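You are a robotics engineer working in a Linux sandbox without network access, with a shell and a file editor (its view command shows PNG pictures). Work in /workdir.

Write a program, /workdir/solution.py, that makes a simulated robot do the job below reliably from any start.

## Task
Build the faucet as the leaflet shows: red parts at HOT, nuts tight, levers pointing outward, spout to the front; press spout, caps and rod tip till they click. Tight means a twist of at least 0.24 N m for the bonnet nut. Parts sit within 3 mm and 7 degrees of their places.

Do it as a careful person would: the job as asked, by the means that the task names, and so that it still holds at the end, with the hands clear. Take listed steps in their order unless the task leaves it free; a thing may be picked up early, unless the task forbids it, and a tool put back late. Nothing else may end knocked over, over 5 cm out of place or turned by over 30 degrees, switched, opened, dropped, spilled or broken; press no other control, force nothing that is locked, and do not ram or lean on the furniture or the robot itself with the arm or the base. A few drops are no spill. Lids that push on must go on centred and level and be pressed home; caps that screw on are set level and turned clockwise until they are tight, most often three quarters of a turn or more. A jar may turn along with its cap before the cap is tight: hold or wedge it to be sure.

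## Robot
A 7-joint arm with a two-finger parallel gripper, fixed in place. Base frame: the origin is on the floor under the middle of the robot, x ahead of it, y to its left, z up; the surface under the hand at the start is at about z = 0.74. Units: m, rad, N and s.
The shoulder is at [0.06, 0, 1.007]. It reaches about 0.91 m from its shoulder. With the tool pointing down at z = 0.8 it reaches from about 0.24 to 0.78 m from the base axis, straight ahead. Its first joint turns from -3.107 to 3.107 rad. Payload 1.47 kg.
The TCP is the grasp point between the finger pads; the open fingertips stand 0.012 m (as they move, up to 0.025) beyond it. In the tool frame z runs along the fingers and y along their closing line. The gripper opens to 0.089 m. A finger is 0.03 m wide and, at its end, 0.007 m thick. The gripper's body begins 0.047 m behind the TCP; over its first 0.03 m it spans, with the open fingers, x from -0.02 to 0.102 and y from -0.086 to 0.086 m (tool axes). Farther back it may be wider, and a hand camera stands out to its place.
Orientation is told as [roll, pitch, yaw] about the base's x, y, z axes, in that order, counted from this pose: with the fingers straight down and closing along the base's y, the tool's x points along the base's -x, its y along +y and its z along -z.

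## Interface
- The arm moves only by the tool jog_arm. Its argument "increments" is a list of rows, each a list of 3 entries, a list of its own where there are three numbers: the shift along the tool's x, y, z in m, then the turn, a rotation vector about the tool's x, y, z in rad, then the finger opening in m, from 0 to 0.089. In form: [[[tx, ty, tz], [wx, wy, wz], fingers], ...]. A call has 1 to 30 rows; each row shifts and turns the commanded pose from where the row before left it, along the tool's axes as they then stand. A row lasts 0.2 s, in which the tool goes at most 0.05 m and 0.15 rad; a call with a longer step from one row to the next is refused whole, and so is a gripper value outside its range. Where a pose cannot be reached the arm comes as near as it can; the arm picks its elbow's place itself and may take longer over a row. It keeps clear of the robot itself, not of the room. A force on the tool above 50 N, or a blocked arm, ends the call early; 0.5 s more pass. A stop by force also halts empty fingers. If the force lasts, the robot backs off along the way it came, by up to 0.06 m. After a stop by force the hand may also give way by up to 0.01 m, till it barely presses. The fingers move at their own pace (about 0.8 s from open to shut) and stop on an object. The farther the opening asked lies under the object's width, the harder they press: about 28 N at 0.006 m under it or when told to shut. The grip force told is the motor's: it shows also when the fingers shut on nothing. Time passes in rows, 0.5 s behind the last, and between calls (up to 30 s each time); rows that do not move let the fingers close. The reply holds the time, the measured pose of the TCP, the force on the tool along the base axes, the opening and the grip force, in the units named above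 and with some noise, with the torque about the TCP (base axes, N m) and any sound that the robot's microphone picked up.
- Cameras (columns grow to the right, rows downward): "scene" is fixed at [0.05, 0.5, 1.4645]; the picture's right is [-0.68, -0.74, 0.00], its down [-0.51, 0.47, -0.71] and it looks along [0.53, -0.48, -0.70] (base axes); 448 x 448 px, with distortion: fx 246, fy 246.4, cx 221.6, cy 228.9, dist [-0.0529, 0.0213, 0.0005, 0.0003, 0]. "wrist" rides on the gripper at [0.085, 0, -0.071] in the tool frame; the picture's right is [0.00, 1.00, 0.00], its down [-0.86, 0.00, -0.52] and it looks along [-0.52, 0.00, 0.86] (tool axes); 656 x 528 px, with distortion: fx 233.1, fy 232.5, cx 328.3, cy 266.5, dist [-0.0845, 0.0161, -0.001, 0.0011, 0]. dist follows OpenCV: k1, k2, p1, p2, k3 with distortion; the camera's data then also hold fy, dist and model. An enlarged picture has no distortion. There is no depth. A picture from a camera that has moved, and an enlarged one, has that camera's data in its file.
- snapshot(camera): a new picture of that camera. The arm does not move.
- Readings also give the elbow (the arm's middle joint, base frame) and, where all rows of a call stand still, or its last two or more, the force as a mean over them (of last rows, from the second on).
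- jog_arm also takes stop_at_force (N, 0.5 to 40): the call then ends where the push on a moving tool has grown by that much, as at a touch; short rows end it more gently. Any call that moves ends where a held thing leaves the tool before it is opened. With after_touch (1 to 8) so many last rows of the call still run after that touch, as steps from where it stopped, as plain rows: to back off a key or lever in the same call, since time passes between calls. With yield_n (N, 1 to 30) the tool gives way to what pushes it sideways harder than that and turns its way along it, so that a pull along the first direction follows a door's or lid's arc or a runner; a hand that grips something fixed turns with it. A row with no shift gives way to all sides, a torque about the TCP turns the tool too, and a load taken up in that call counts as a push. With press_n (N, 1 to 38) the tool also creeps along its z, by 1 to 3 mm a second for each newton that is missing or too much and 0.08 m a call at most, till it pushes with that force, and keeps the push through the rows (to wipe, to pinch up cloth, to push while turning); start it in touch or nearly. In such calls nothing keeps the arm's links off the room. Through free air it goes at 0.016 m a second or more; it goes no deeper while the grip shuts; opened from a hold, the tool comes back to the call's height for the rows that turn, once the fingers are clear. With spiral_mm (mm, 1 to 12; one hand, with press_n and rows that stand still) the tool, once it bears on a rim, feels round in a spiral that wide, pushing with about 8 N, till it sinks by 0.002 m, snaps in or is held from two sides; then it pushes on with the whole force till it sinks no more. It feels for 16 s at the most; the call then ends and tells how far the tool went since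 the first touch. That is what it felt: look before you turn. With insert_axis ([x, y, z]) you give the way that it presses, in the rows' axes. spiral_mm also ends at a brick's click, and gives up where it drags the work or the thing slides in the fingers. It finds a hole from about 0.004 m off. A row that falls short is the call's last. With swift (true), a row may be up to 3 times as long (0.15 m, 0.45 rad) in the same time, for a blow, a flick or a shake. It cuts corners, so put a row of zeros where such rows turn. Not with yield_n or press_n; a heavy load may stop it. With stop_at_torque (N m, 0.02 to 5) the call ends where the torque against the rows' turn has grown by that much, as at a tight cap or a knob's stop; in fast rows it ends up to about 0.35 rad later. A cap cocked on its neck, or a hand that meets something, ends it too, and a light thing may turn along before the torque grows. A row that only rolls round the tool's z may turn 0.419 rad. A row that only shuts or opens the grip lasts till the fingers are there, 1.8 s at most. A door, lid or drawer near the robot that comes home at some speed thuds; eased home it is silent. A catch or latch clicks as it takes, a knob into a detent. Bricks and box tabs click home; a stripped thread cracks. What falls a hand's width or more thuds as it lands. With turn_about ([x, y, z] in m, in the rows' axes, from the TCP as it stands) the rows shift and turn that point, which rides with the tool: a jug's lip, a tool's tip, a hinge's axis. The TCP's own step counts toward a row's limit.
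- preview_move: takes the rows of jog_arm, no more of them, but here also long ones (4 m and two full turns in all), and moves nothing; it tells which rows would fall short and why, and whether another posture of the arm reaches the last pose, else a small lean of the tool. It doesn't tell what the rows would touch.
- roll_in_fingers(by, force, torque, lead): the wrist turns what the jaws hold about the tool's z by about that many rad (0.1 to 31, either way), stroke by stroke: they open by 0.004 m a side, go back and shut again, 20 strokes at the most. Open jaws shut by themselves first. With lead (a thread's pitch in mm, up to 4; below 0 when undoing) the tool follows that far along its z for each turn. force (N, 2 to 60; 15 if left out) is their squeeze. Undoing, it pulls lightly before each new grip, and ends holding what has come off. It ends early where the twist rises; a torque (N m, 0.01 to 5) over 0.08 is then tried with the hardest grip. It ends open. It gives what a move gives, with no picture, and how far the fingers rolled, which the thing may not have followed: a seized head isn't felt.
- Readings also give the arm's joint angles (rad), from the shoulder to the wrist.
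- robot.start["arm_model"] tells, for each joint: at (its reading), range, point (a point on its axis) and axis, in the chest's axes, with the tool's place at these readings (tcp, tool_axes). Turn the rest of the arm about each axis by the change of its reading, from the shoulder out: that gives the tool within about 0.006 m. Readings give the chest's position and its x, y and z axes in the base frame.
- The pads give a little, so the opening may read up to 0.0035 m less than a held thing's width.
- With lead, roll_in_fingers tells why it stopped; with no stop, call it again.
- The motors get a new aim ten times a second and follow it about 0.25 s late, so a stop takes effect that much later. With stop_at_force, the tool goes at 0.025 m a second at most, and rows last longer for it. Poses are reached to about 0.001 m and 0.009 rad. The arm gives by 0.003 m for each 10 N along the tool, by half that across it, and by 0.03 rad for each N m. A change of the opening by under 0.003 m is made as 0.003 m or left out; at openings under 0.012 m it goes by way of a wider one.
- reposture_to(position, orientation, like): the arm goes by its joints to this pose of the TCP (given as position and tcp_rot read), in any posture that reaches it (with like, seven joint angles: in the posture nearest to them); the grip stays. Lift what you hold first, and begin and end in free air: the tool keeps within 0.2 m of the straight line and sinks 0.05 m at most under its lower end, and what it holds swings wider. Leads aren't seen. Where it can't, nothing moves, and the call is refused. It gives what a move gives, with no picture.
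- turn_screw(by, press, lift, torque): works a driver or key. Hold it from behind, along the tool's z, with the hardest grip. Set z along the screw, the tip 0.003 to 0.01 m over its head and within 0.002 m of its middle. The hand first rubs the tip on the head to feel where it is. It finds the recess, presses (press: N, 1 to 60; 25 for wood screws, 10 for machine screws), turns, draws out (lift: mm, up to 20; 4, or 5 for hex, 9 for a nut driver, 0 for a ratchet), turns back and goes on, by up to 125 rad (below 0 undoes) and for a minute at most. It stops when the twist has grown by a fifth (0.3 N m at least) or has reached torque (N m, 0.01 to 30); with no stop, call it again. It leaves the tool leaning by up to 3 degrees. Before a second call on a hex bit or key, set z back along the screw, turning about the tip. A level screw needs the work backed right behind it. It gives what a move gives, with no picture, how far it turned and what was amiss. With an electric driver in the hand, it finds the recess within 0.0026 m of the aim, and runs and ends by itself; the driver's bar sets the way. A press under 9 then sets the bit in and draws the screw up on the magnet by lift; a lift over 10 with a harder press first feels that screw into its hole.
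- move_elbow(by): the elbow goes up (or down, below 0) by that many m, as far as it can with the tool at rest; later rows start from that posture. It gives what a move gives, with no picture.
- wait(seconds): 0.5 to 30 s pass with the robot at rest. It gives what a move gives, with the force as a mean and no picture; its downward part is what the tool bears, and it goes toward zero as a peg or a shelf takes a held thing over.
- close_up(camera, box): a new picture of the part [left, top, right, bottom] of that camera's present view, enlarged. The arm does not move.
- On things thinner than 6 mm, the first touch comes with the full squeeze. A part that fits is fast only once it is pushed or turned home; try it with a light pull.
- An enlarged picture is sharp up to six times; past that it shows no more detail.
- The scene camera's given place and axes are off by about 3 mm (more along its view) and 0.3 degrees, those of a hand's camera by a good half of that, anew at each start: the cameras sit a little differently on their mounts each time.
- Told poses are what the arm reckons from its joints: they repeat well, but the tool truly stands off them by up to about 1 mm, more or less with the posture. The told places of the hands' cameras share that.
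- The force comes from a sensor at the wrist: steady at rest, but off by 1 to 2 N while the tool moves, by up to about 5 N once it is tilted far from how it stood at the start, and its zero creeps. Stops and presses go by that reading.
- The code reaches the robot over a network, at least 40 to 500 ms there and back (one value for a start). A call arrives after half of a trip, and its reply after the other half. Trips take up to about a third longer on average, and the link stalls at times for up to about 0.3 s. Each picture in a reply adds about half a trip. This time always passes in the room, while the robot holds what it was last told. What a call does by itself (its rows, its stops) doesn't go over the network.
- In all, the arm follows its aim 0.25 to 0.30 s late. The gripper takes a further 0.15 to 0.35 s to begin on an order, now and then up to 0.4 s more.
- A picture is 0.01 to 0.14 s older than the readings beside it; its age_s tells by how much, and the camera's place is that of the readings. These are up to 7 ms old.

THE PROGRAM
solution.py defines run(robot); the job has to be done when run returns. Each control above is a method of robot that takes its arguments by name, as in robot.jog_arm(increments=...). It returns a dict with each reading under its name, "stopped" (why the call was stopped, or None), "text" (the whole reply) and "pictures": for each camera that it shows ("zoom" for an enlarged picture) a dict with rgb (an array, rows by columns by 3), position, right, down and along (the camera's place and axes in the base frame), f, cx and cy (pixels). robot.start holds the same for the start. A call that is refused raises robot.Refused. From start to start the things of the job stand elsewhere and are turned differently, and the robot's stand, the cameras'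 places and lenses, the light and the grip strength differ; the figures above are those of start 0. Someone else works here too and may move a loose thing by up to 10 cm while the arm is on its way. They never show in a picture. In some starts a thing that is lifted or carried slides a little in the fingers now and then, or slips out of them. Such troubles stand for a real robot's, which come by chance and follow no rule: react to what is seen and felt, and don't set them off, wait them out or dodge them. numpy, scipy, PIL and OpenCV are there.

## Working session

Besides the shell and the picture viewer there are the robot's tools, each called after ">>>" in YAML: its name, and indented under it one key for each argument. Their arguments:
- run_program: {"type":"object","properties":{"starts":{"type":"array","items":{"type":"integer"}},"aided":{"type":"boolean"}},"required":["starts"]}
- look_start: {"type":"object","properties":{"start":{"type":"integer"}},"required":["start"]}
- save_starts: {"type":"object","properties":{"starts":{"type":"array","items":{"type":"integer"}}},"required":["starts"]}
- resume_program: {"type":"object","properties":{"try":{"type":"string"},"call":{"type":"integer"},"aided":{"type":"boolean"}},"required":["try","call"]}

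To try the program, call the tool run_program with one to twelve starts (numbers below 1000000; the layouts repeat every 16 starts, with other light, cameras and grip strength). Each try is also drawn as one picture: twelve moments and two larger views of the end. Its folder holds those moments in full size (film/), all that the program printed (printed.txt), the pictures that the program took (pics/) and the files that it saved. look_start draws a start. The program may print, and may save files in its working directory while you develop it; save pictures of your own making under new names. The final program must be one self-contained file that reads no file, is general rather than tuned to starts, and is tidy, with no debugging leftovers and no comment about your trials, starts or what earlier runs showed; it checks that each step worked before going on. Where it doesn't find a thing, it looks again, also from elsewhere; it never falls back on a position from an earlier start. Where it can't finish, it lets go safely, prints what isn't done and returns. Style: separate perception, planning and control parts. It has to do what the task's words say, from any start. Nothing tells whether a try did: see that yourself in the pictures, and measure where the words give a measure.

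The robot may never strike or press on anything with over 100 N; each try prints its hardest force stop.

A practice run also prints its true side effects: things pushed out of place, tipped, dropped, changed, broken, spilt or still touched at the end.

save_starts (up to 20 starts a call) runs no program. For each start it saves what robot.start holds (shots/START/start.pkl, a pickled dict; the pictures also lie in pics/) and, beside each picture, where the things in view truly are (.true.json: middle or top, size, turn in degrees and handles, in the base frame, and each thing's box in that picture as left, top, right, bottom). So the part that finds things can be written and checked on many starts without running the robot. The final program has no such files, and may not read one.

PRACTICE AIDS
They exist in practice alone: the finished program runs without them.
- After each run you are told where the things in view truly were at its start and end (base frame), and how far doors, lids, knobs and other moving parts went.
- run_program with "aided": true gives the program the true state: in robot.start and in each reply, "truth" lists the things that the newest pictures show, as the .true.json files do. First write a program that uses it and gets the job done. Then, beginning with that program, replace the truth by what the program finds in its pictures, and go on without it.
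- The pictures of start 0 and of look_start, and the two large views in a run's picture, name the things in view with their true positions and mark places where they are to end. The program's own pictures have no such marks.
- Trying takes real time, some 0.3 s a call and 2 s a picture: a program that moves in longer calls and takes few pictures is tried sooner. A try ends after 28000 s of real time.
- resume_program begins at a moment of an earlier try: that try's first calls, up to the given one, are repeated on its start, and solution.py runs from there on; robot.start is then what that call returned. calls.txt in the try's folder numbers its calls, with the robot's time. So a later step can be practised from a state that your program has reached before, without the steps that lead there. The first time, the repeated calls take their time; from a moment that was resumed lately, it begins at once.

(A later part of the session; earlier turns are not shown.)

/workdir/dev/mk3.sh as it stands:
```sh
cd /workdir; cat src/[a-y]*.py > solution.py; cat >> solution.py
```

>>> run_program:
  starts: [21,22,23,25,28,17,18,19]
  aided: true

```text
start 21: the program ran to its end; ended at 1247 s after 564 calls; force stops 0; side effects: none; picture: runs/034_start21/film.png
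truly, at the start (base frame, m): red cartridge middle [0.661, 0.322, 0.785], turned -45.0 degrees; chrome bell cover middle [0.718, 0.183, 0.771], turned 82.0 degrees; faucet lever middle [0.548, 0.152, 0.757], turned -45.0 degrees; blue cartridge middle [0.378, 0.605, 0.785], turned -45.0 degrees; chrome bell cover middle [0.277, 0.757, 0.771], turned 90.0 degrees; faucet lever middle [0.208, 0.492, 0.757], turned 135.0 degrees; black base ring middle [0.165, 0.641, 0.754], turned -144.0 degrees; black base ring middle [0.297, 0.417, 0.754], turned -31.0 degrees; black base ring middle [0.464, 0.263, 0.754], turned 100.0 degrees; drain lift rod middle [0.233, 0.615, 0.794], turned -45.0 degrees; bonnet nut middle [0.714, 0.269, 0.758], turned -45.0 degrees; red index cap middle [0.665, 0.372, 0.755], turned 147.0 degrees; bonnet nut middle [0.322, 0.672, 0.758], turned 132.0 degrees; blue index cap middle [0.212, 0.423, 0.755], turned -38.0 degrees; faucet spout middle [0.63, 0.11, 0.765], turned -37.0 degrees; brass rod tip middle [0.416, 0.317, 0.757], turned -124.0 degrees
truly, at the end (base frame, m): chrome bell cover middle [0.557, 0.355, 0.801], turned 102.0 degrees; faucet lever middle [0.575, 0.338, 0.833], turned -45.0 degrees; chrome bell cover middle [0.413, 0.501, 0.801], turned 70.0 degrees; faucet lever middle [0.394, 0.518, 0.833], turned 135.0 degrees; black base ring middle [0.556, 0.356, 0.774], turned 144.0 degrees; black base ring middle [0.412, 0.5, 0.774], turned -36.0 degrees; black base ring middle [0.485, 0.427, 0.774], turned 113.0 degrees; drain lift rod middle [0.511, 0.454, 0.814], turned -74.0 degrees; red index cap middle [0.412, 0.5, 0.848], turned -175.0 degrees; blue index cap middle [0.557, 0.356, 0.848], turned -69.0 degrees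; faucet spout middle [0.456, 0.399, 0.834], turned -44.0 degrees; brass rod tip middle [0.511, 0.454, 0.862], turned -123.0 degrees; faucet deck middle [0.484, 0.428, 0.777], turned -45.0 degrees; faucet parts board middle [0.442, 0.386, 0.756], turned -45.0 degrees; faucet leaflet middle [0.665, 0.625, 0.873], turned -35.0 degrees
The faucet is built.

start 22: the program ran to its end; ended at 1417 s after 602 calls; force stops 0; side effects: none; picture: runs/034_start22/film.png
truly, at the start (base frame, m): red cartridge middle [0.626, 0.287, 0.785], turned -45.0 degrees; chrome bell cover middle [0.752, 0.074, 0.762], turned 150.0 degrees; faucet lever middle [0.513, 0.117, 0.757], turned -45.0 degrees; blue cartridge middle [0.343, 0.569, 0.785], turned -45.0 degrees; chrome bell cover middle [0.193, 0.656, 0.771], turned -4.0 degrees; faucet lever middle [0.157, 0.444, 0.757], turned -154.0 degrees; black base ring middle [0.083, 0.469, 0.754], turned 36.0 degrees; black base ring middle [0.292, 0.394, 0.754], turned 152.0 degrees; black base ring middle [0.464, 0.199, 0.754], turned 59.0 degrees; drain lift rod middle [0.198, 0.58, 0.794], turned -45.0 degrees; bonnet nut middle [0.679, 0.234, 0.758], turned -45.0 degrees; red index cap middle [0.334, 0.246, 0.755], turned 116.0 degrees; bonnet nut middle [0.29, 0.622, 0.758], turned -45.0 degrees; blue index cap middle [0.058, 0.523, 0.755], turned 131.0 degrees; faucet spout middle [0.59, 0.088, 0.765], turned -65.0 degrees; brass rod tip middle [0.415, 0.292, 0.757], turned 75.0 degrees
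truly, at the end (base frame, m): chrome bell cover middle [0.522, 0.32, 0.801], turned -178.0 degrees; faucet lever middle [0.54, 0.303, 0.833], turned -44.0 degrees; chrome bell cover middle [0.376, 0.464, 0.801], turned -29.0 degrees; faucet lever middle [0.359, 0.481, 0.833], turned 135.0 degrees; black base ring middle [0.521, 0.32, 0.774], turned -14.0 degrees; black base ring middle [0.377, 0.464, 0.774], turned 146.0 degrees; black base ring middle [0.45, 0.392, 0.774], turned 73.0 degrees; drain lift rod middle [0.475, 0.419, 0.814], turned -81.0 degrees; red index cap middle [0.377, 0.464, 0.848], turned 127.0 degrees; blue index cap middle [0.522, 0.32, 0.848], turned 75.0 degrees; faucet spout middle [0.42, 0.364, 0.834], turned -45.0 degrees; brass rod tip middle [0.475, 0.419, 0.862], turned 78.0 degrees; faucet deck middle [0.449, 0.392, 0.777], turned -45.0 degrees; faucet parts board middle [0.407, 0.35, 0.756], turned -45.0 degrees; faucet leaflet middle [0.596, 0.607, 0.873], turned -41.0 degrees
lever (left): the lever has moved
The faucet is built.

start 23: the program ran to its end; ended at 1101 s after 549 calls; force stops 0; side effects: none; picture: runs/034_start23/film.png
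truly, at the start (base frame, m): red cartridge middle [0.661, 0.251, 0.785], turned -45.0 degrees; chrome bell cover middle [0.667, 0.15, 0.771], turned -87.0 degrees; faucet lever middle [0.548, 0.081, 0.757], turned -45.0 degrees; blue cartridge middle [0.378, 0.534, 0.785], turned -45.0 degrees; chrome bell cover middle [0.255, 0.698, 0.768], turned -62.0 degrees; faucet lever middle [0.23, 0.418, 0.757], turned 86.0 degrees; black base ring middle [0.256, 0.257, 0.752], turned -9.0 degrees; black base ring middle [0.339, 0.368, 0.754], turned 124.0 degrees; black base ring middle [0.484, 0.131, 0.754], turned 148.0 degrees; drain lift rod middle [0.233, 0.545, 0.794], turned -45.0 degrees; bonnet nut middle [0.714, 0.198, 0.758], turned -45.0 degrees; red index cap middle [0.521, 0.186, 0.755], turned -108.0 degrees; bonnet nut middle [0.325, 0.587, 0.758], turned -45.0 degrees; blue index cap middle [0.106, 0.543, 0.751], turned 149.0 degrees; faucet spout middle [0.639, 0.08, 0.765], turned -107.0 degrees; brass rod tip middle [0.456, 0.277, 0.757], turned 12.0 degrees
truly, at the end (base frame, m): chrome bell cover middle [0.411, 0.429, 0.801], turned -99.0 degrees; faucet lever middle [0.574, 0.267, 0.833], turned -45.0 degrees; chrome bell cover middle [0.556, 0.285, 0.801], turned -129.0 degrees; faucet lever middle [0.394, 0.447, 0.833], turned 135.0 degrees; black base ring middle [0.556, 0.285, 0.774], turned -31.0 degrees; black base ring middle [0.412, 0.429, 0.774], turned 127.0 degrees; black base ring middle [0.484, 0.357, 0.774], turned 163.0 degrees; drain lift rod middle [0.51, 0.383, 0.814], turned -73.0 degrees; red index cap middle [0.412, 0.429, 0.848], turned -67.0 degrees; blue index cap middle [0.556, 0.284, 0.848], turned 52.0 degrees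; faucet spout middle [0.456, 0.328, 0.834], turned -44.0 degrees; brass rod tip middle [0.51, 0.383, 0.862], turned -2.0 degrees; faucet deck middle [0.484, 0.357, 0.777], turned -45.0 degrees; faucet parts board middle [0.442, 0.315, 0.756], turned -45.0 degrees; faucet leaflet middle [0.61, 0.565, 0.873], turned -49.0 degrees
The faucet is built.

start 25: the program ran to its end; ended at 1201 s after 537 calls; force stops 0; side effects: none; picture: runs/034_start25/film.png
truly, at the start (base frame, m): red cartridge middle [0.626, 0.287, 0.785], turned -45.0 degrees; chrome bell cover middle [0.757, 0.136, 0.77], turned -148.0 degrees; faucet lever middle [0.513, 0.117, 0.757], turned -45.0 degrees; blue cartridge middle [0.343, 0.569, 0.785], turned -45.0 degrees; chrome bell cover middle [0.11, 0.603, 0.771], turned 153.0 degrees; faucet lever middle [0.173, 0.456, 0.757], turned 135.0 degrees; black base ring middle [0.008, 0.498, 0.75], turned 82.0 degrees; black base ring middle [0.231, 0.353, 0.754], turned 161.0 degrees; black base ring middle [0.616, 0.352, 0.754], turned -135.0 degrees; drain lift rod middle [0.198, 0.58, 0.794], turned -45.0 degrees; bonnet nut middle [0.679, 0.234, 0.758], turned -45.0 degrees; red index cap middle [0.466, 0.251, 0.755], turned -92.0 degrees; bonnet nut middle [0.29, 0.622, 0.758], turned -45.0 degrees; blue index cap middle [0.226, 0.679, 0.755], turned 34.0 degrees; faucet spout middle [0.627, 0.08, 0.765], turned 48.0 degrees; brass rod tip middle [0.306, 0.384, 0.757], turned -47.0 degrees
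truly, at the end (base frame, m): chrome bell cover middle [0.521, 0.32, 0.801], turned -100.0 degrees; faucet lever middle [0.539, 0.303, 0.833], turned -45.0 degrees; chrome bell cover middle [0.376, 0.465, 0.801], turned 121.0 degrees; faucet lever middle [0.358, 0.482, 0.832], turned 135.0 degrees; black base ring middle [0.521, 0.32, 0.774], turned 70.0 degrees; black base ring middle [0.376, 0.465, 0.774], turned 153.0 degrees; black base ring middle [0.449, 0.393, 0.774], turned -167.0 degrees; drain lift rod middle [0.474, 0.419, 0.814], turned -78.0 degrees; red index cap middle [0.376, 0.465, 0.849], turned -115.0 degrees; blue index cap middle [0.521, 0.32, 0.848], turned -10.0 degrees; faucet spout middle [0.42, 0.364, 0.834], turned -45.0 degrees; brass rod tip middle [0.474, 0.419, 0.862], turned -99.0 degrees; faucet deck middle [0.449, 0.392, 0.777], turned -45.0 degrees; faucet parts board middle [0.406, 0.35, 0.756], turned -45.0 degrees; faucet leaflet middle [0.681, 0.547, 0.873], turned -57.0 degrees
The faucet is built.

start 28: the program ran to its end; ended at 1047 s after 545 calls; force stops 0; side effects: none; picture: runs/034_start28/film.png
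truly, at the start (base frame, m): red cartridge middle [0.626, 0.357, 0.785], turned -45.0 degrees; chrome bell cover middle [0.799, 0.211, 0.762], turned 99.0 degrees; faucet lever middle [0.528, 0.199, 0.757], turned 117.0 degrees; blue cartridge middle [0.343, 0.64, 0.785], turned -45.0 degrees; chrome bell cover middle [0.013, 0.601, 0.768], turned -123.0 degrees; faucet lever middle [0.173, 0.527, 0.757], turned 135.0 degrees; black base ring middle [0.114, 0.489, 0.754], turned -35.0 degrees; black base ring middle [0.419, 0.226, 0.754], turned 95.0 degrees; black base ring middle [0.562, 0.28, 0.754], turned -45.0 degrees; drain lift rod middle [0.198, 0.651, 0.794], turned -45.0 degrees; bonnet nut middle [0.684, 0.294, 0.758], turned 58.0 degrees; red index cap middle [0.469, 0.32, 0.755], turned -146.0 degrees; bonnet nut middle [0.29, 0.693, 0.758], turned -45.0 degrees; blue index cap middle [0.111, 0.665, 0.755], turned -48.0 degrees; faucet spout middle [0.608, 0.115, 0.765], turned 50.0 degrees; brass rod tip middle [0.317, 0.34, 0.757], turned 174.0 degrees
truly, at the end (base frame, m): chrome bell cover middle [0.377, 0.535, 0.801], turned 141.0 degrees; faucet lever middle [0.538, 0.373, 0.831], turned -45.0 degrees; chrome bell cover middle [0.521, 0.39, 0.801], turned -174.0 degrees; faucet lever middle [0.359, 0.553, 0.833], turned 135.0 degrees; black base ring middle [0.377, 0.535, 0.774], turned -67.0 degrees; black base ring middle [0.521, 0.391, 0.774], turned 109.0 degrees; black base ring middle [0.448, 0.463, 0.774], turned -27.0 degrees; drain lift rod middle [0.475, 0.49, 0.814], turned -81.0 degrees; red index cap middle [0.376, 0.535, 0.848], turned -180.0 degrees; blue index cap middle [0.52, 0.39, 0.849], turned -91.0 degrees; faucet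 spout middle [0.42, 0.434, 0.834], turned -45.0 degrees; brass rod tip middle [0.475, 0.49, 0.862], turned 163.0 degrees; faucet deck middle [0.449, 0.463, 0.777], turned -45.0 degrees; faucet parts board middle [0.406, 0.421, 0.756], turned -45.0 degrees; faucet leaflet middle [0.638, 0.636, 0.873], turned -39.0 degrees
The faucet is built.

start 17: the program ran to its end; ended at 1022 s after 531 calls; force stops 0; side effects: none; picture: runs/034_start17/film.png
truly, at the start (base frame, m): red cartridge middle [0.59, 0.322, 0.785], turned -45.0 degrees; chrome bell cover middle [0.693, 0.137, 0.768], turned -143.0 degrees; faucet lever middle [0.477, 0.152, 0.757], turned -45.0 degrees; blue cartridge middle [0.307, 0.605, 0.785], turned -45.0 degrees; chrome bell cover middle [0.048, 0.492, 0.771], turned 65.0 degrees; faucet lever middle [0.138, 0.492, 0.757], turned 135.0 degrees; black base ring middle [0.214, 0.78, 0.75], turned 46.0 degrees; black base ring middle [0.265, 0.565, 0.754], turned -94.0 degrees; black base ring middle [0.436, 0.238, 0.754], turned -136.0 degrees; drain lift rod middle [0.162, 0.615, 0.794], turned -45.0 degrees; bonnet nut middle [0.662, 0.269, 0.758], turned -45.0 degrees; red index cap middle [0.62, 0.343, 0.755], turned 157.0 degrees; bonnet nut middle [0.254, 0.658, 0.758], turned -45.0 degrees; blue index cap middle [0.114, 0.393, 0.746], turned 144.0 degrees; faucet spout middle [0.567, 0.101, 0.803], turned -45.0 degrees; brass rod tip middle [0.353, 0.316, 0.757], turned -39.0 degrees
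truly, at the end (base frame, m): chrome bell cover middle [0.485, 0.357, 0.801], turned -115.0 degrees; faucet lever middle [0.504, 0.338, 0.833], turned -45.0 degrees; chrome bell cover middle [0.34, 0.501, 0.801], turned 41.0 degrees; faucet lever middle [0.323, 0.518, 0.833], turned 135.0 degrees; black base ring middle [0.485, 0.356, 0.774], turned -2.0 degrees; black base ring middle [0.341, 0.5, 0.774], turned -119.0 degrees; black base ring middle [0.413, 0.429, 0.774], turned -114.0 degrees; drain lift rod middle [0.44, 0.454, 0.814], turned -81.0 degrees; red index cap middle [0.341, 0.5, 0.848], turned -130.0 degrees; blue index cap middle [0.486, 0.356, 0.848], turned 139.0 degrees; faucet spout middle [0.385, 0.399, 0.834], turned -45.0 degrees; brass rod tip middle [0.44, 0.454, 0.862], turned -46.0 degrees; faucet deck middle [0.413, 0.428, 0.777], turned -45.0 degrees; faucet parts board middle [0.371, 0.386, 0.756], turned -45.0 degrees; faucet leaflet middle [0.639, 0.572, 0.873], turned -54.0 degrees
The faucet is built.

start 18: the program ran to its end; ended at 1312 s after 589 calls; force stops 0; side effects: none; picture: runs/034_start18/film.png
truly, at the start (base frame, m): red cartridge middle [0.661, 0.322, 0.785], turned -45.0 degrees; chrome bell cover middle [0.65, 0.21, 0.771], turned 95.0 degrees; faucet lever middle [0.548, 0.152, 0.757], turned -45.0 degrees; blue cartridge middle [0.378, 0.605, 0.785], turned -45.0 degrees; chrome bell cover middle [0.143, 0.662, 0.768], turned 150.0 degrees; faucet lever middle [0.208, 0.492, 0.757], turned 135.0 degrees; black base ring middle [0.3, 0.541, 0.754], turned -45.0 degrees; black base ring middle [0.307, 0.393, 0.754], turned -45.0 degrees; black base ring middle [0.469,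 0.193, 0.754], turned -74.0 degrees; drain lift rod middle [0.233, 0.615, 0.794], turned -45.0 degrees; bonnet nut middle [0.714, 0.269, 0.758], turned -45.0 degrees; red index cap middle [0.619, 0.294, 0.755], turned -35.0 degrees; bonnet nut middle [0.313, 0.653, 0.758], turned -24.0 degrees; blue index cap middle [0.355, 0.697, 0.755], turned -169.0 degrees; faucet spout middle [0.638, 0.101, 0.803], turned -45.0 degrees; brass rod tip middle [0.412, 0.325, 0.757], turned 122.0 degrees
truly, at the end (base frame, m): chrome bell cover middle [0.412, 0.5, 0.801], turned 110.0 degrees; faucet lever middle [0.575, 0.338, 0.833], turned -45.0 degrees; chrome bell cover middle [0.556, 0.355, 0.801], turned 93.0 degrees; faucet lever middle [0.394, 0.517, 0.833], turned 135.0 degrees; black base ring middle [0.412, 0.5, 0.774], turned -56.0 degrees; black base ring middle [0.485, 0.428, 0.774], turned -55.0 degrees; black base ring middle [0.557, 0.356, 0.774], turned -66.0 degrees; drain lift rod middle [0.51, 0.454, 0.814], turned -72.0 degrees; red index cap middle [0.412, 0.499, 0.848], turned 66.0 degrees; blue index cap middle [0.557, 0.356, 0.848], turned 159.0 degrees; faucet spout middle [0.455, 0.399, 0.834], turned -46.0 degrees; brass rod tip middle [0.51, 0.454, 0.862], turned 124.0 degrees; faucet deck middle [0.484, 0.428, 0.777], turned -45.0 degrees; faucet parts board middle [0.442, 0.386, 0.756], turned -45.0 degrees; faucet leaflet middle [0.724, 0.541, 0.873], turned -52.0 degrees
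nut (right): the nut has moved
lever (right): the part left the fingers
The faucet is built.

start 19: the program ran to its end; ended at 1056 s after 516 calls; force stops 0; side effects: none; picture: runs/034_start19/film.png
truly, at the start (base frame, m): red cartridge middle [0.696, 0.287, 0.785], turned -45.0 degrees; chrome bell cover middle [0.824, 0.084, 0.762], turned -146.0 degrees; faucet lever middle [0.583, 0.117, 0.757], turned -45.0 degrees; blue cartridge middle [0.413, 0.569, 0.785], turned -45.0 degrees; chrome bell cover middle [0.243, 0.336, 0.769], turned 143.0 degrees; faucet lever middle [0.244, 0.456, 0.757], turned 135.0 degrees; black base ring middle [0.136, 0.467, 0.754], turned -39.0 degrees; black base ring middle [0.327, 0.39, 0.754], turned -78.0 degrees; black base ring middle [0.609, 0.19, 0.754], turned 165.0 degrees; drain lift rod middle [0.268, 0.58, 0.794], turned -45.0 degrees; bonnet nut middle [0.749, 0.245, 0.758], turned -77.0 degrees; red index cap middle [0.717, 0.334, 0.755], turned -148.0 degrees; bonnet nut middle [0.36, 0.622, 0.758], turned -45.0 degrees; blue index cap middle [0.29, 0.656, 0.755], turned -1.0 degrees; faucet spout middle [0.673, 0.066, 0.803], turned -45.0 degrees; brass rod tip middle [0.46, 0.319, 0.757], turned 135.0 degrees
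truly, at the end (base frame, m): chrome bell cover middle [0.446, 0.464, 0.801], turned -103.0 degrees; faucet lever middle [0.609, 0.302, 0.833], turned -45.0 degrees; chrome bell cover middle [0.591, 0.32, 0.801], turned 115.0 degrees; faucet lever middle [0.428, 0.482, 0.833], turned 135.0 degrees; black base ring middle [0.592, 0.32, 0.774], turned -85.0 degrees; black base ring middle [0.447, 0.464, 0.774], turned -81.0 degrees; black base ring middle [0.519, 0.393, 0.774], turned -168.0 degrees; drain lift rod middle [0.546, 0.418, 0.814], turned -68.0 degrees; red index cap middle [0.446, 0.464, 0.848], turned -122.0 degrees; blue index cap middle [0.591, 0.32, 0.848], turned -31.0 degrees; faucet spout middle [0.49, 0.364, 0.834], turned -45.0 degrees; brass rod tip middle [0.546, 0.418, 0.862], turned 142.0 degrees; faucet deck middle [0.519, 0.392, 0.777], turned -45.0 degrees; faucet parts board middle [0.477, 0.35, 0.756], turned -45.0 degrees; faucet leaflet middle [0.666, 0.631, 0.873], turned -31.0 degrees
The faucet is built.
```

```bash
cd /workdir && python3 dev/brief.py 034 | grep -v "check lever" | cut -c1-170
```

```text
== 034_start17 [531|1022] END real 1788s cpu 152s 313MB
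   ring (right)   [103|193] plan cost 4.43 grip-lean 45 lean 34 roll 0.06 at [-14.4 0. 26.4] open 65 (1.8s)
== 034_start18 [589|1312] END real 2484s cpu 347s 361MB
   nut (right)    [202|491] take nut s=0.30 d(tool)=[-0.7 0.1 0. ] err [-1.9 -0.1 -2. ] tilt 0 yaw -45.0
   nut (right)    [202|491] TROUBLE the nut has moved at [0.708 0.267 0.807] in ['_fit2', 'run', 'place', 'take_for', 'take']
   nut (right)    [226|563] take nut s=0.41 d(tool)=[ 0.6 -0.8 -0. ] err [-0.2 1. 1.2] tilt 0 yaw -45.0
   lever (right)  [339|874] heard thud F [0.0, -0.3, -1.0]
   lever (right)  [339|874] stopped: stopped in row 10: the held thing left the tool; the commanded pose is now the measured one
   lever (right)  [339|877] TROUBLE the part left the fingers at [0.537 0.264 0.936] in ['move', 'follow', 'command', '_note2', 'note']
   lever (right)  [345|886] on_post lever s=0.29 off [ 2.8 2.9 -12.7] tilt 18 err [ 47. 192.5 69.7] tilt 178 yaw -31.0
   red cap (left) [408|1026] insert cartridge s=0.38 d(tool)=[-0.4 -0.4 0. ] 
   touches 4 red cap (left)
   spout (stub)   [568|1280] in_hand spout s=0.68 d(tool)=[-6.1 -0.2 24.7] r=[-0.1 8.5 0.1] err [ 0.2 -0.5 -4.3] tilt 1 yaw -46.0
== 034_start19 [516|1056] END real 1883s cpu 161s 315MB
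== 034_start21 [564|1247] END real 2174s cpu 154s 320MB
   red cap (left) [341|866] take cap s=0.47 d(tool)=[-0.4 -0.5 -0. ] err [-1.3 -0.1 0. ] tilt 0 yaw 147.0
   spout (stub)   [499|1121] no plan (3.6s)
   spout (stub)   [503|1132] plan cost 3.99 grip-lean 45 lean 51 roll -0.50 at [24.7 0. 49.5] open 43 (0.0s)
== 034_start22 [602|1417] END real 2366s cpu 221s 342MB
   lever (left)   [311|830] take lever s=0.06 d(tool)=[ 3.1 -0.1 0.1] err [-55.3 40.5 -0.6] tilt 2 yaw 176.0
   lever (left)   [311|830] TROUBLE the lever has moved at [0.178 0.454 0.807] in ['_fit2', 'run', 'place', 'take_for', 'take']
   red cap (left) [393|1029] insert cartridge s=0.35 d(tool)=[-0.4 0.3 -0. ] 
   spout (stub)   [539|1278] no plan (3.1s)
   spout (stub)   [543|1288] plan cost 4.76 grip-lean 68 lean 29 roll 2.13 at [-37. 0. 37.6] open 43 (0.1s)
   spout (stub)   [555|1319] insert mesh s=0.00 d(tool)=[0. 0. 0.] 
== 034_start23 [549|1101] END real 1868s cpu 143s 316MB
                  [45|105] locate spout s=0.34 at [-105.8 536.1 740.6] moved [-39.4 -9.9 1. ] tilt 1.3 yaw -46 err [-720. 430. 28.9] tilt 96 yaw -107.0
   spout (stub)   [493|998] no plan (6.1s)
   spout (stub)   [497|1009] plan cost 4.35 grip-lean 68 lean 29 roll 1.39 at [-37. 0. 37.6] open 43 (0.0s)
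   spout (stub)   [511|1035] insert mesh s=0.00 d(tool)=[0. 0. 0.] 
== 034_start25 [537|1200] END real 2057s cpu 163s 309MB
   bell (left)    [279|738] check bell s=0.77 d(tool)=[-0.6 -1.2 2.3] r=[0.1 0.2 0.1] err [-0.7 0.3 0.5] tilt 0 yaw 121.0
   spout (stub)   [486|1090] no plan (3.9s)
   spout (stub)   [490|1101] plan cost 4.29 grip-lean 68 lean 28 roll 0.85 at [-37. 0. 37.6] open 43 (0.0s)
   spout (stub)   [501|1128] insert mesh s=0.00 d(tool)=[0. 0. 0.] 
== 034_start28 [545|1047] END real 1805s cpu 159s 322MB
   spout (stub)   [487|951] no plan (6.8s)
   spout (stub)   [491|962] plan cost 4.04 grip-lean 45 lean 51 roll 0.96 at [24.7 0. 49.5] open 43 (0.0s)
```

View /workdir/runs/034_start28/film.png

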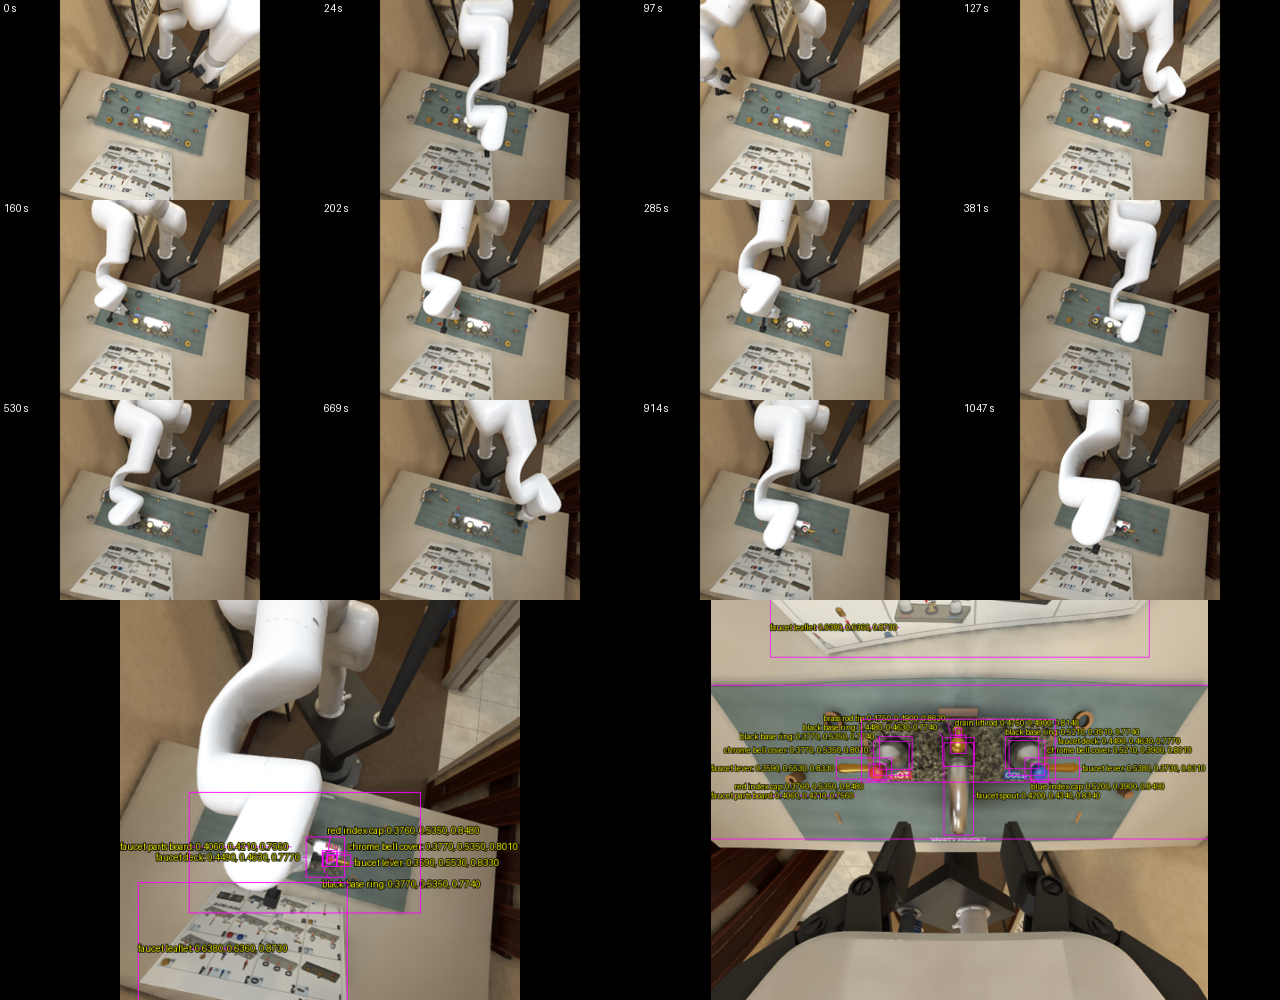

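```bash
cd /workdir && awk '/STEP lever \(right\)/,/STEP blue cap/' runs/034_start18/log.txt | cut -c1-200; awk '/STEP spout/,/END/' runs/034_start18/log.txt | cut -c1-200; ls runs/034_start18 | tail -70 | tr '\n' ' '
```

```text
[325|852] STEP lever (right) real 1568s
[329|861]   locate lever s=0.75 at [529.4 170.2 749. ] moved [-0.2 -0.6  0.2] tilt 0.5 yaw -45 err [-0.5  0.1 -0.2] tilt 0 yaw -45.0
[329|861]   plan cost 0.26 grip-lean 0 lean 0 roll -1.13 at [ 0.   0.  27.4] open 38 (0.0s)
[331|864]   take lever s=0.72 d(tool)=[ 0.3 -0.2 -0. ] err [-0.1 -0.  -0.2] tilt 0 yaw -45.0
[337|872]     grip 23.8 of 23.6 F [ 0.2 -0.   0.3] 27.7N
[339|874]     heard thud F [0.0, -0.3, -1.0]
[339|874]     stopped: stopped in row 10: the held thing left the tool; the commanded pose is now the measured one
[339|877] TROUBLE the part left the fingers at [0.537 0.264 0.936] in ['move', 'follow', 'command', '_note2', 'note']
[345|886]   on_post lever s=0.29 off [  2.8   2.9 -12.7] tilt 18 err [ 47.  192.5  69.7] tilt 178 yaw -31.0
[357|912] spot [('red cap', 1.09, [1, -189]), ('blue cap', 1.11, [99, 282]), ('lever', 0.63, [-141, -209]), ('tip', 1.03, [-124, -22]), ('rod', 0.84, [-45, 310]), ('spout', 0.6, [-116, -339])] missing
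[361|951]   locate spout s=0.67 at [667.8 132.2 750.4] moved [-2.5 -3.3 -1.7] tilt 4.8 yaw -135 err [ 1.8  2.6 -2.4] tilt 5 yaw -45.0
[365|958]   locate lever s=0.74 at [508.8 188.9 749.9] moved [-1.4 -4.6  0.5] tilt 2.3 yaw -31 err [-0.1 -0.5 -0.1] tilt 178 yaw -31.0
[369|964]   locate lever s=0.78 at [508.2 188.9 749. ] moved [-0.6  0.1 -0.7] tilt 1.9 yaw -31 err [-0.8 -0.4 -0.8] tilt 178 yaw -31.0
[369|964]   plan cost 0.82 grip-lean 0 lean 2 roll 2.20 at [ 0.   0.  27.4] open 38 (0.0s)
[371|969]   take lever s=0.71 d(tool)=[-0.3  0.1 -0. ] err [-0.5 -0.4 -0.8] tilt 178 yaw -31.0
[376|976]     grip 23.8 of 23.6 F [-0.1 -0.2  0.2] 27.6N
[380|983]   in_hand lever s=0.74 d(tool)=[ 0.1  0.2 -0.4] r=[-0.  -0.1 -0.4] err [ 0.  -0.6 -0.4] tilt 180 yaw -44.0
[381|983]   insert cartridge s=0.69 d(tool)=[ 0.1 -0.1  0. ] 
[387|993]     touch [0.4 0.4 2.3] F [ 0.3 -0.2  1.3]
[391|998]   check lever s=0.82 d(tool)=[0.1 0.5 2. ] r=[-0.2  3.6  0.1] err [-1.  -0.  -0.2] tilt 176 yaw -45.0
[391|998] STEP red cap (left) real 1832s
[395|1006]   locate red cap s=0.72 at [618.4 294.5 748.2] moved [ 0.2 -0.1 -0. ] tilt 0.8 yaw -3 err [-0.5  0.5 -0.3] tilt 0 yaw -35.0
[395|1006]   plan cost 0.49 grip-lean 0 lean 1 roll -1.22 at [-6.  0. 27.] open 32 (3.5s)
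[397|1011]   take cap s=0.83 d(tool)=[-0.1 -0.7 -0. ] err [-0.1  1.  -0.3] tilt 0 yaw -35.0
[403|1019]     grip 17.6 of 18.0 F [0.2 0.1 0.1] 28.4N
[407|1026]   in_hand cap s=0.70 d(tool)=[-0.3  0.1  0.2] r=[ 0.1 -0.  -0.1] err [-1.1 -0.7 -0.7] tilt 1 yaw 67.0
[408|1026]   insert cartridge s=0.38 d(tool)=[-0.4 -0.4  0. ] 
[412|1032]     touch [0.4 0.1 4. ] F [ 0.3 -0.7  0.3]
[417|1037]     touch [0.  0.  4.5] F [ 0.  -0.4  0.8]
[423|1044]     touch [0.4 0.  3.5] F [ 0.2 -0.2  0. ]
[430|1052]     pressed 12 rest F [0.  0.1 0.5] z 0.8689
[436|1062]     touch [0.6 0.4 3.6] F [ 0.1 -0.2  0.7]
[443|1068]     heard snap F [0.0, -0.4, 24.5]
[444|1072]     pressed 42 rest F [-0.2  0.4  0.9] z 0.8779
[447|1075]   check cap s=0.81 d(tool)=[-0.7  0.3  1.5] r=[ 0.  -0.7  0.2] err [-0.9 -0.  -0.7] tilt 0 yaw 66.0
[447|1075] STEP blue cap (right) real 2025s
[556|1247] STEP spout (stub) real 2367s
[560|1255]   locate spout s=0.65 at [668.2 132.1 750.8] moved [0.3 0.1 0.4] tilt 4.8 yaw -135 err [ 2.1  2.6 -2. ] tilt 5 yaw -45.0
[560|1255]   plan cost 0.10 grip-lean 0 lean 5 roll 0.58 at [ 0.   0.  59.7] open 43 (5.0s)
[562|1265]   take spout s=0.68 d(tool)=[-0.6  0.2 -0.1] err [ 1.8  2.1 -2. ] tilt 5 yaw -45.0
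[565|1274]     grip 29.2 of 28.8 F [-0.   0.2 -0.1] 28.0N
[568|1280]   in_hand spout s=0.68 d(tool)=[-6.1 -0.2 24.7] r=[-0.1  8.5  0.1] err [ 0.2 -0.5 -4.3] tilt 1 yaw -46.0
[570|1282]   in_hand spout s=0.72 d(tool)=[ 0.5 -0.   0.3] r=[ 0.  -2.   0.2] err [-0.5 -0.  -2.9] tilt 8 yaw -45.0
[572|1287]   in_hand spout s=0.73 d(tool)=[0.7 0.1 0.2] r=[ 0.  -1.5 -0.2] err [-0.3 -0.1 -3.8] tilt 7 yaw -45.0
[573|1287]   insert stub s=0.70 d(tool)=[-0.5  0.3  0.1] 
[577|1295]     touch [-0.5  0.2  3.8] F [-0.5 -0.1  0.2]
[583|1301]     heard snap F [-2.9, -2.8, 22.0]
[584|1304]     pressed 42 rest F [-3.9 -4.2  4.5] z 0.8603
[588|1309]   check spout s=0.71 d(tool)=[ 0.  -0.8 -0. ] r=[ 0.  -0.3  0.8] err [ 1.6  2.9 -1.3] tilt 0 yaw -46.0
[589|1312] END real 2484s cpu 347s 361MB
o036_locate.pkl o036_locate_spout.jpg o037_locate_nut.jpg o038_take_nut.jpg o039_in_hand_nut.jpg o040_insert_cartridge.jpg o041_check_nut.jpg o042_locate.pkl o042_locate_bell.jpg o043_take_bell.jpg o044_in_hand_bell.jpg o045_insert_cartridge.jpg o046_check_bell.jpg o047_locate.pkl o047_locate_bell.jpg o048_take_bell.jpg o049_in_hand_bell.jpg o050_insert_cartridge.jpg o051_check_bell.jpg o052_locate_lever.jpg o053_take_lever.jpg o054_in_hand_lever.jpg o055_insert_cartridge.jpg o056_check_lever.jpg o057_locate_lever.jpg o058_take_lever.jpg o059_on_post.jpg o060_survey.pkl o061_locate.pkl o061_locate_spout.jpg o062_locate_lever.jpg o063_locate_lever.jpg o064_take_lever.jpg o065_in_hand_lever.jpg o066_insert_cartridge.jpg o067_check_lever.jpg o068_locate_cap.jpg o069_take_cap.jpg o070_in_hand_cap.jpg o071_insert_cartridge.jpg o072_check_cap.jpg o073_locate_cap.jpg o074_take_cap.jpg o075_in_hand_cap.jpg o076_insert_cartridge.jpg o077_check_cap.jpg o078_locate.pkl o078_locate_rod.jpg o079_take_rod.jpg o080_in_hand_rod.jpg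 o081_insert_guide.jpg o082_check_rod.jpg o083_locate_tip.jpg o084_take_tip.jpg o085_in_hand_tip.jpg o086_insert_rod.jpg o087_check_tip.jpg o088_locate.pkl o088_locate_spout.jpg o089_take_spout.jpg o090_hand.pkl o090_in_hand_spout.jpg o091_hand.pkl o091_in_hand_spout.jpg o092_in_hand_spout.jpg o093_insert_stub.jpg o094_check_spout.jpg pics printed.txt solution.py 
```

```bash
cd /workdir/runs/034_start18 && ls pics | wc -l && ls pics | awk -F_ '$1>=325 && $1<=392' | grep png | tr '\n' ' '
```

```text
294
325_zoom.png 327_zoom.png 335_zoom.png 336_zoom.png 345_zoom.png 347_zoom.png 350_zoom.png 352_zoom.png 359_zoom.png 360_zoom.png 367_zoom.png 369_zoom.png 371_zoom.png 374_zoom.png 386_zoom.png 388_zoom.png 390_zoom.png 392_zoom.png 
```

```bash
cd /workdir/runs/034_start18 && ls pics | grep png | tr '\n' ' ' | cut -c1-2500; python3 - <<'EOF'
import json,glob
for f in sorted(glob.glob('pics/*.json'))[:0]: print(f)
EOF
```

```text
000_scene.png 000_wrist.png 001_wrist.png 002_scene.png 004_wrist.png 006_zoom.png 017_zoom.png 019_zoom.png 022_zoom.png 024_zoom.png 027_zoom.png 030_zoom.png 032_zoom.png 035_zoom.png 037_zoom.png 040_zoom.png 042_zoom.png 045_zoom.png 047_zoom.png 050_zoom.png 052_zoom.png 055_zoom.png 057_zoom.png 060_zoom.png 062_zoom.png 065_zoom.png 076_zoom.png 078_zoom.png 087_zoom.png 089_zoom.png 092_zoom.png 094_zoom.png 102_zoom.png 103_zoom.png 111_zoom.png 113_zoom.png 116_zoom.png 118_zoom.png 126_zoom.png 127_zoom.png 137_zoom.png 139_zoom.png 142_zoom.png 144_zoom.png 156_zoom.png 157_zoom.png 165_zoom.png 168_zoom.png 170_zoom.png 173_zoom.png 182_zoom.png 183_zoom.png 191_zoom.png 194_zoom.png 196_zoom.png 198_zoom.png 208_zoom.png 209_zoom.png 230_zoom.png 232_zoom.png 235_zoom.png 237_zoom.png 241_zoom.png 243_zoom.png 245_zoom.png 247_zoom.png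 249_zoom.png 251_zoom.png 254_zoom.png 256_zoom.png 258_zoom.png 260_zoom.png 262_zoom.png 273_zoom.png 274_zoom.png 297_zoom.png 299_zoom.png 302_zoom.png 304_zoom.png 312_zoom.png 313_zoom.png 320_zoom.png 322_zoom.png 325_zoom.png 327_zoom.png 335_zoom.png 336_zoom.png 345_zoom.png 347_zoom.png 350_zoom.png 352_zoom.png 359_zoom.png 360_zoom.png 367_zoom.png 369_zoom.png 371_zoom.png 374_zoom.png 386_zoom.png 388_zoom.png 390_zoom.png 392_zoom.png 394_zoom.png 396_zoom.png 398_zoom.png 401_zoom.png 403_zoom.png 405_zoom.png 407_zoom.png 410_zoom.png 412_zoom.png 414_zoom.png 416_zoom.png 425_zoom.png 426_zoom.png 436_zoom.png 438_zoom.png 440_zoom.png 443_zoom.png 453_zoom.png 454_zoom.png 494_zoom.png 496_zoom.png 498_zoom.png 500_zoom.png 510_zoom.png 511_zoom.png 535_zoom.png 537_zoom.png 539_zoom.png 541_zoom.png 548_zoom.png 549_zoom.png 559_zoom.png 562_zoom.png 564_zoom.png 566_zoom.png 574_zoom.png 575_zoom.png 606_zoom.png 608_zoom.png 610_zoom.png 612_zoom.png 618_zoom.png 620_zoom.png 622_zoom.png 623_zoom.png 638_zoom.png 
```

```bash
cd /workdir/runs/034_start18 && python3 - <<'EOF'
import cv2,numpy as np
ims=[cv2.imread(f'pics/{n:03d}_zoom.png') for n in (369,371,374,412,414,416)]
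ims=[(255*(i/255.)**.8).astype(np.uint8) for i in ims]
cv2.imwrite('/tmp/a.png',np.vstack([np.hstack(ims[:3]),np.hstack(ims[3:])]))
EOF
```

```text
(no output)
```

View /tmp/a.png

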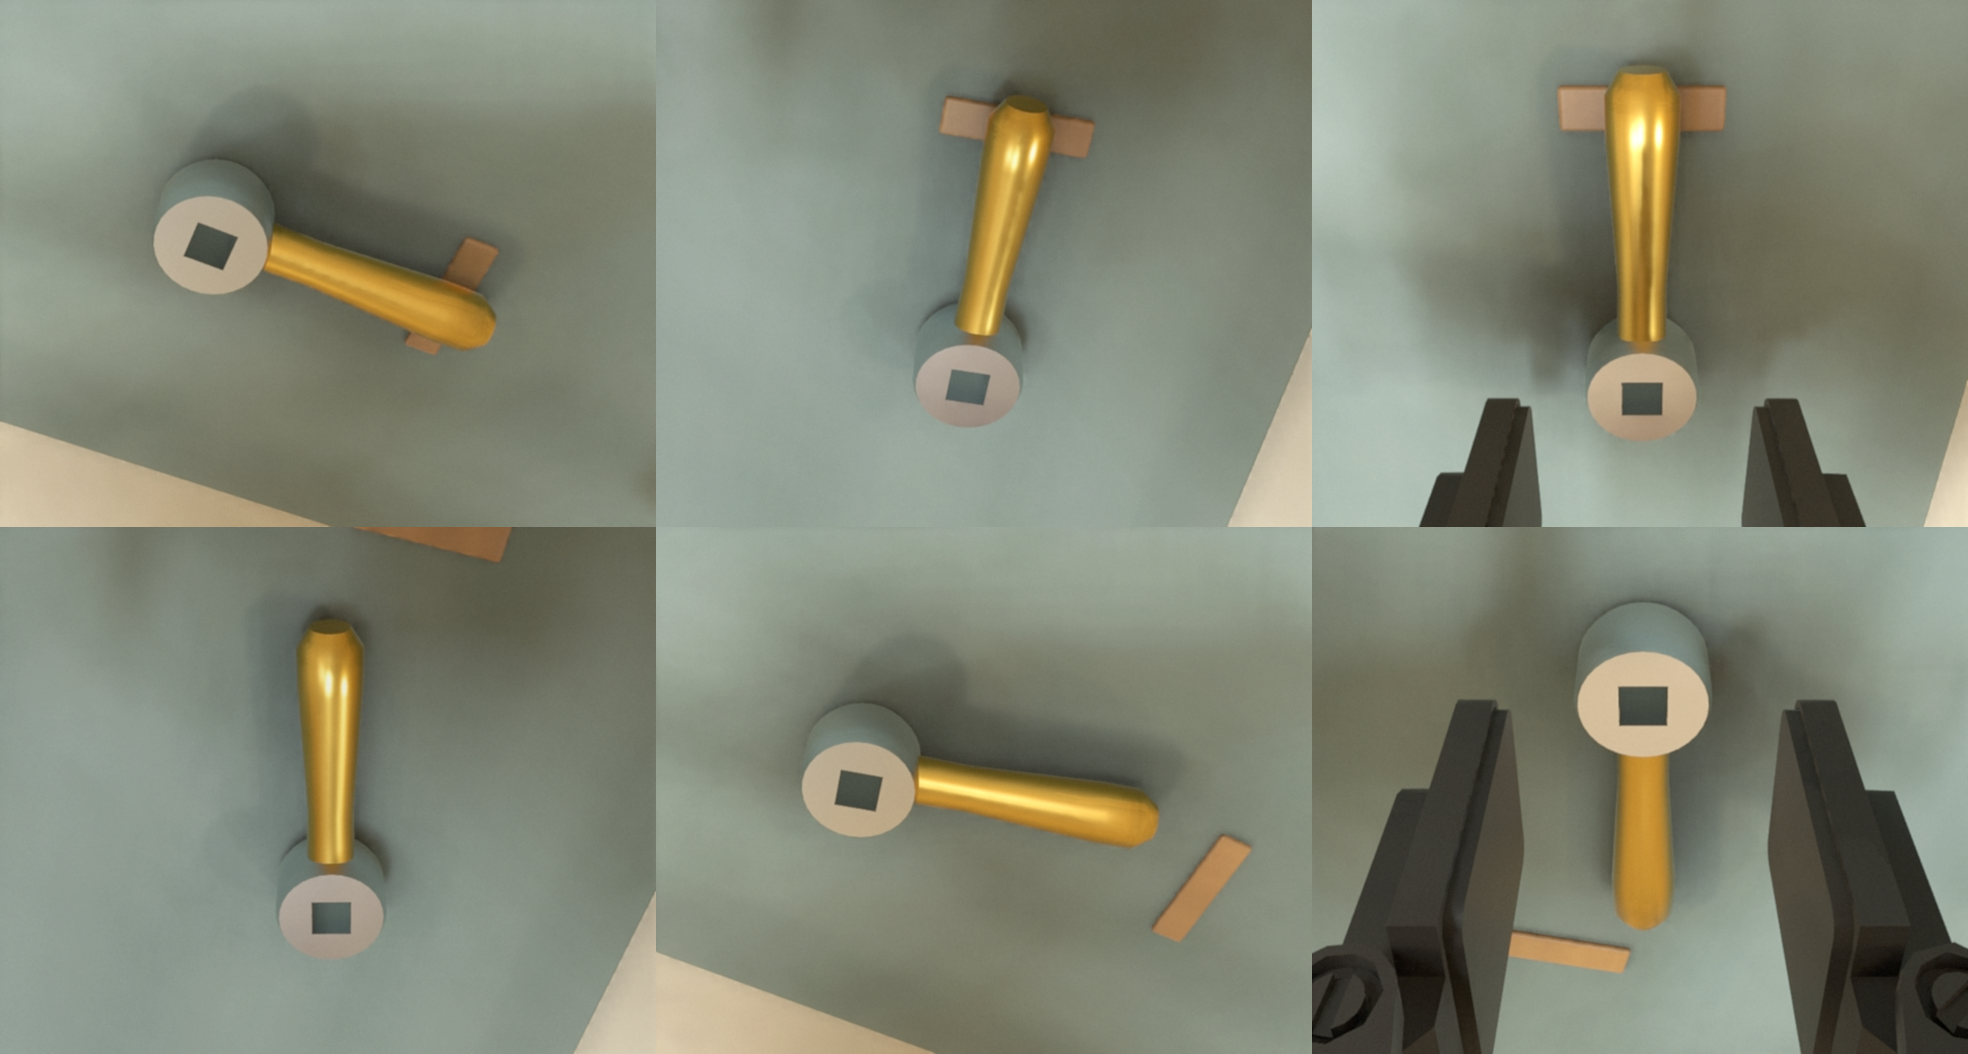

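```bash
cd /workdir/runs/034_start19 && ls | grep -v "^o[0-9]"; awk '/STEP nut \(left\)/,/STEP nut \(right\)/' log.txt | cut -c1-260; grep -n roll_in calls.txt | head; grep -h "screw" ../034_start*/log.txt | awk '{print $3,$5}' | sort | uniq -c
```

```text
calls.txt
film
film.png
log.txt
pics
printed.txt
solution.py
[164|308] STEP nut (left) real 715s
[168|317]   locate nut s=0.76 at [360.5 622.1 749.5] moved [0.4 1.  1.2] tilt 0.1 yaw -2 err [0.5 0.1 0.3] tilt 0 yaw -45.0
[168|317]   plan cost 0.02 grip-lean 0 lean 0 roll 0.07 at [ 0.   0.  27.3] open 50 (0.9s)
[170|321]   take nut s=0.70 d(tool)=[ 0.8 -0.5  0. ] err [0.3 1.1 0.3] tilt 0 yaw -45.0
[174|327]     grip 35.6 of 35.7 F [ 0.1 -0.   0.2] 28.2N
[178|332]   in_hand nut s=0.71 d(tool)=[-0.3 -0.2  0.4] r=[ 0.2  0.5 -0.7] err [ 0.4  1.  -0.1] tilt 0 yaw -58.0
[179|332]   insert cartridge s=0.67 d(tool)=[-0.2 -0.5  0. ] 
[183|342]     touch [ 0.3 -0.1  2. ] F [0.1 0.  1.2]
[194|397]     stopped: the twist at the wrist rose to the torque asked for
[195|444]     stopped: the twist at the wrist rose to the torque asked for
[195|456]     screw True z 0.8119
[199|460]   check nut s=0.78 d(tool)=[ 0.1 -0.1 -0.4] r=[0.  0.3 0. ] err [ 0.1  1.  -0.5] tilt 0 yaw -72.0
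[199|460] STEP nut (right) real 967s
193:193 396.7 s roll_in_fingers
194:194 444.3 s roll_in_fingers
195:195 456.5 s roll_in_fingers
229:229 551.2 s roll_in_fingers
230:230 599.5 s roll_in_fingers
231:231 612.6 s roll_in_fingers
      1 True 0.8095
      1 True 0.8117
      1 True 0.8119
      1 True 0.8125
      1 True 0.8126
      2 True 0.8130
      2 True 0.8134
      2 True 0.8136
      2 True 0.8137
      2 True 0.8145
      1 True 0.8148
```

```bash
cd /workdir && sh dev/mk3.sh </dev/null && awk 'length>120{print FILENAME": "FNR": "length}' src/*.py; python3 -m pyflakes solution.py; python3 - <<'EOF'
import ast,re,collections
s=open('/workdir/solution.py').read(); t=ast.parse(s)
names=collections.Counter(re.findall(r'[A-Za-z_]\w*',s))
for n in ast.walk(t):
    if isinstance(n,(ast.FunctionDef,ast.ClassDef)) and names[n.name]<2: print('unused',n.name)
    if isinstance(n,ast.Assign):
        for x in n.targets:
            for y in ast.walk(x):
                if isinstance(y,ast.Name) and names[y.id]<2: print('unused var',y.id)
                if isinstance(y,ast.Attribute) and names[y.attr]<2: print('unused attr',y.attr)
print([n.name for n in ast.walk(t) if isinstance(n,(ast.FunctionDef,ast.ClassDef)) and not ast.get_docstring(n) and n.end_lineno-n.lineno>6])
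EOF
```

```text
unused __matmul__
unused __call__
unused __getitem__
unused __str__
unused attr ix_
['Part', 'leaflet', 'run', '__init__', '__init__', '__init__', '__init__', 'run']
python3.13: No module named pyflakes
```

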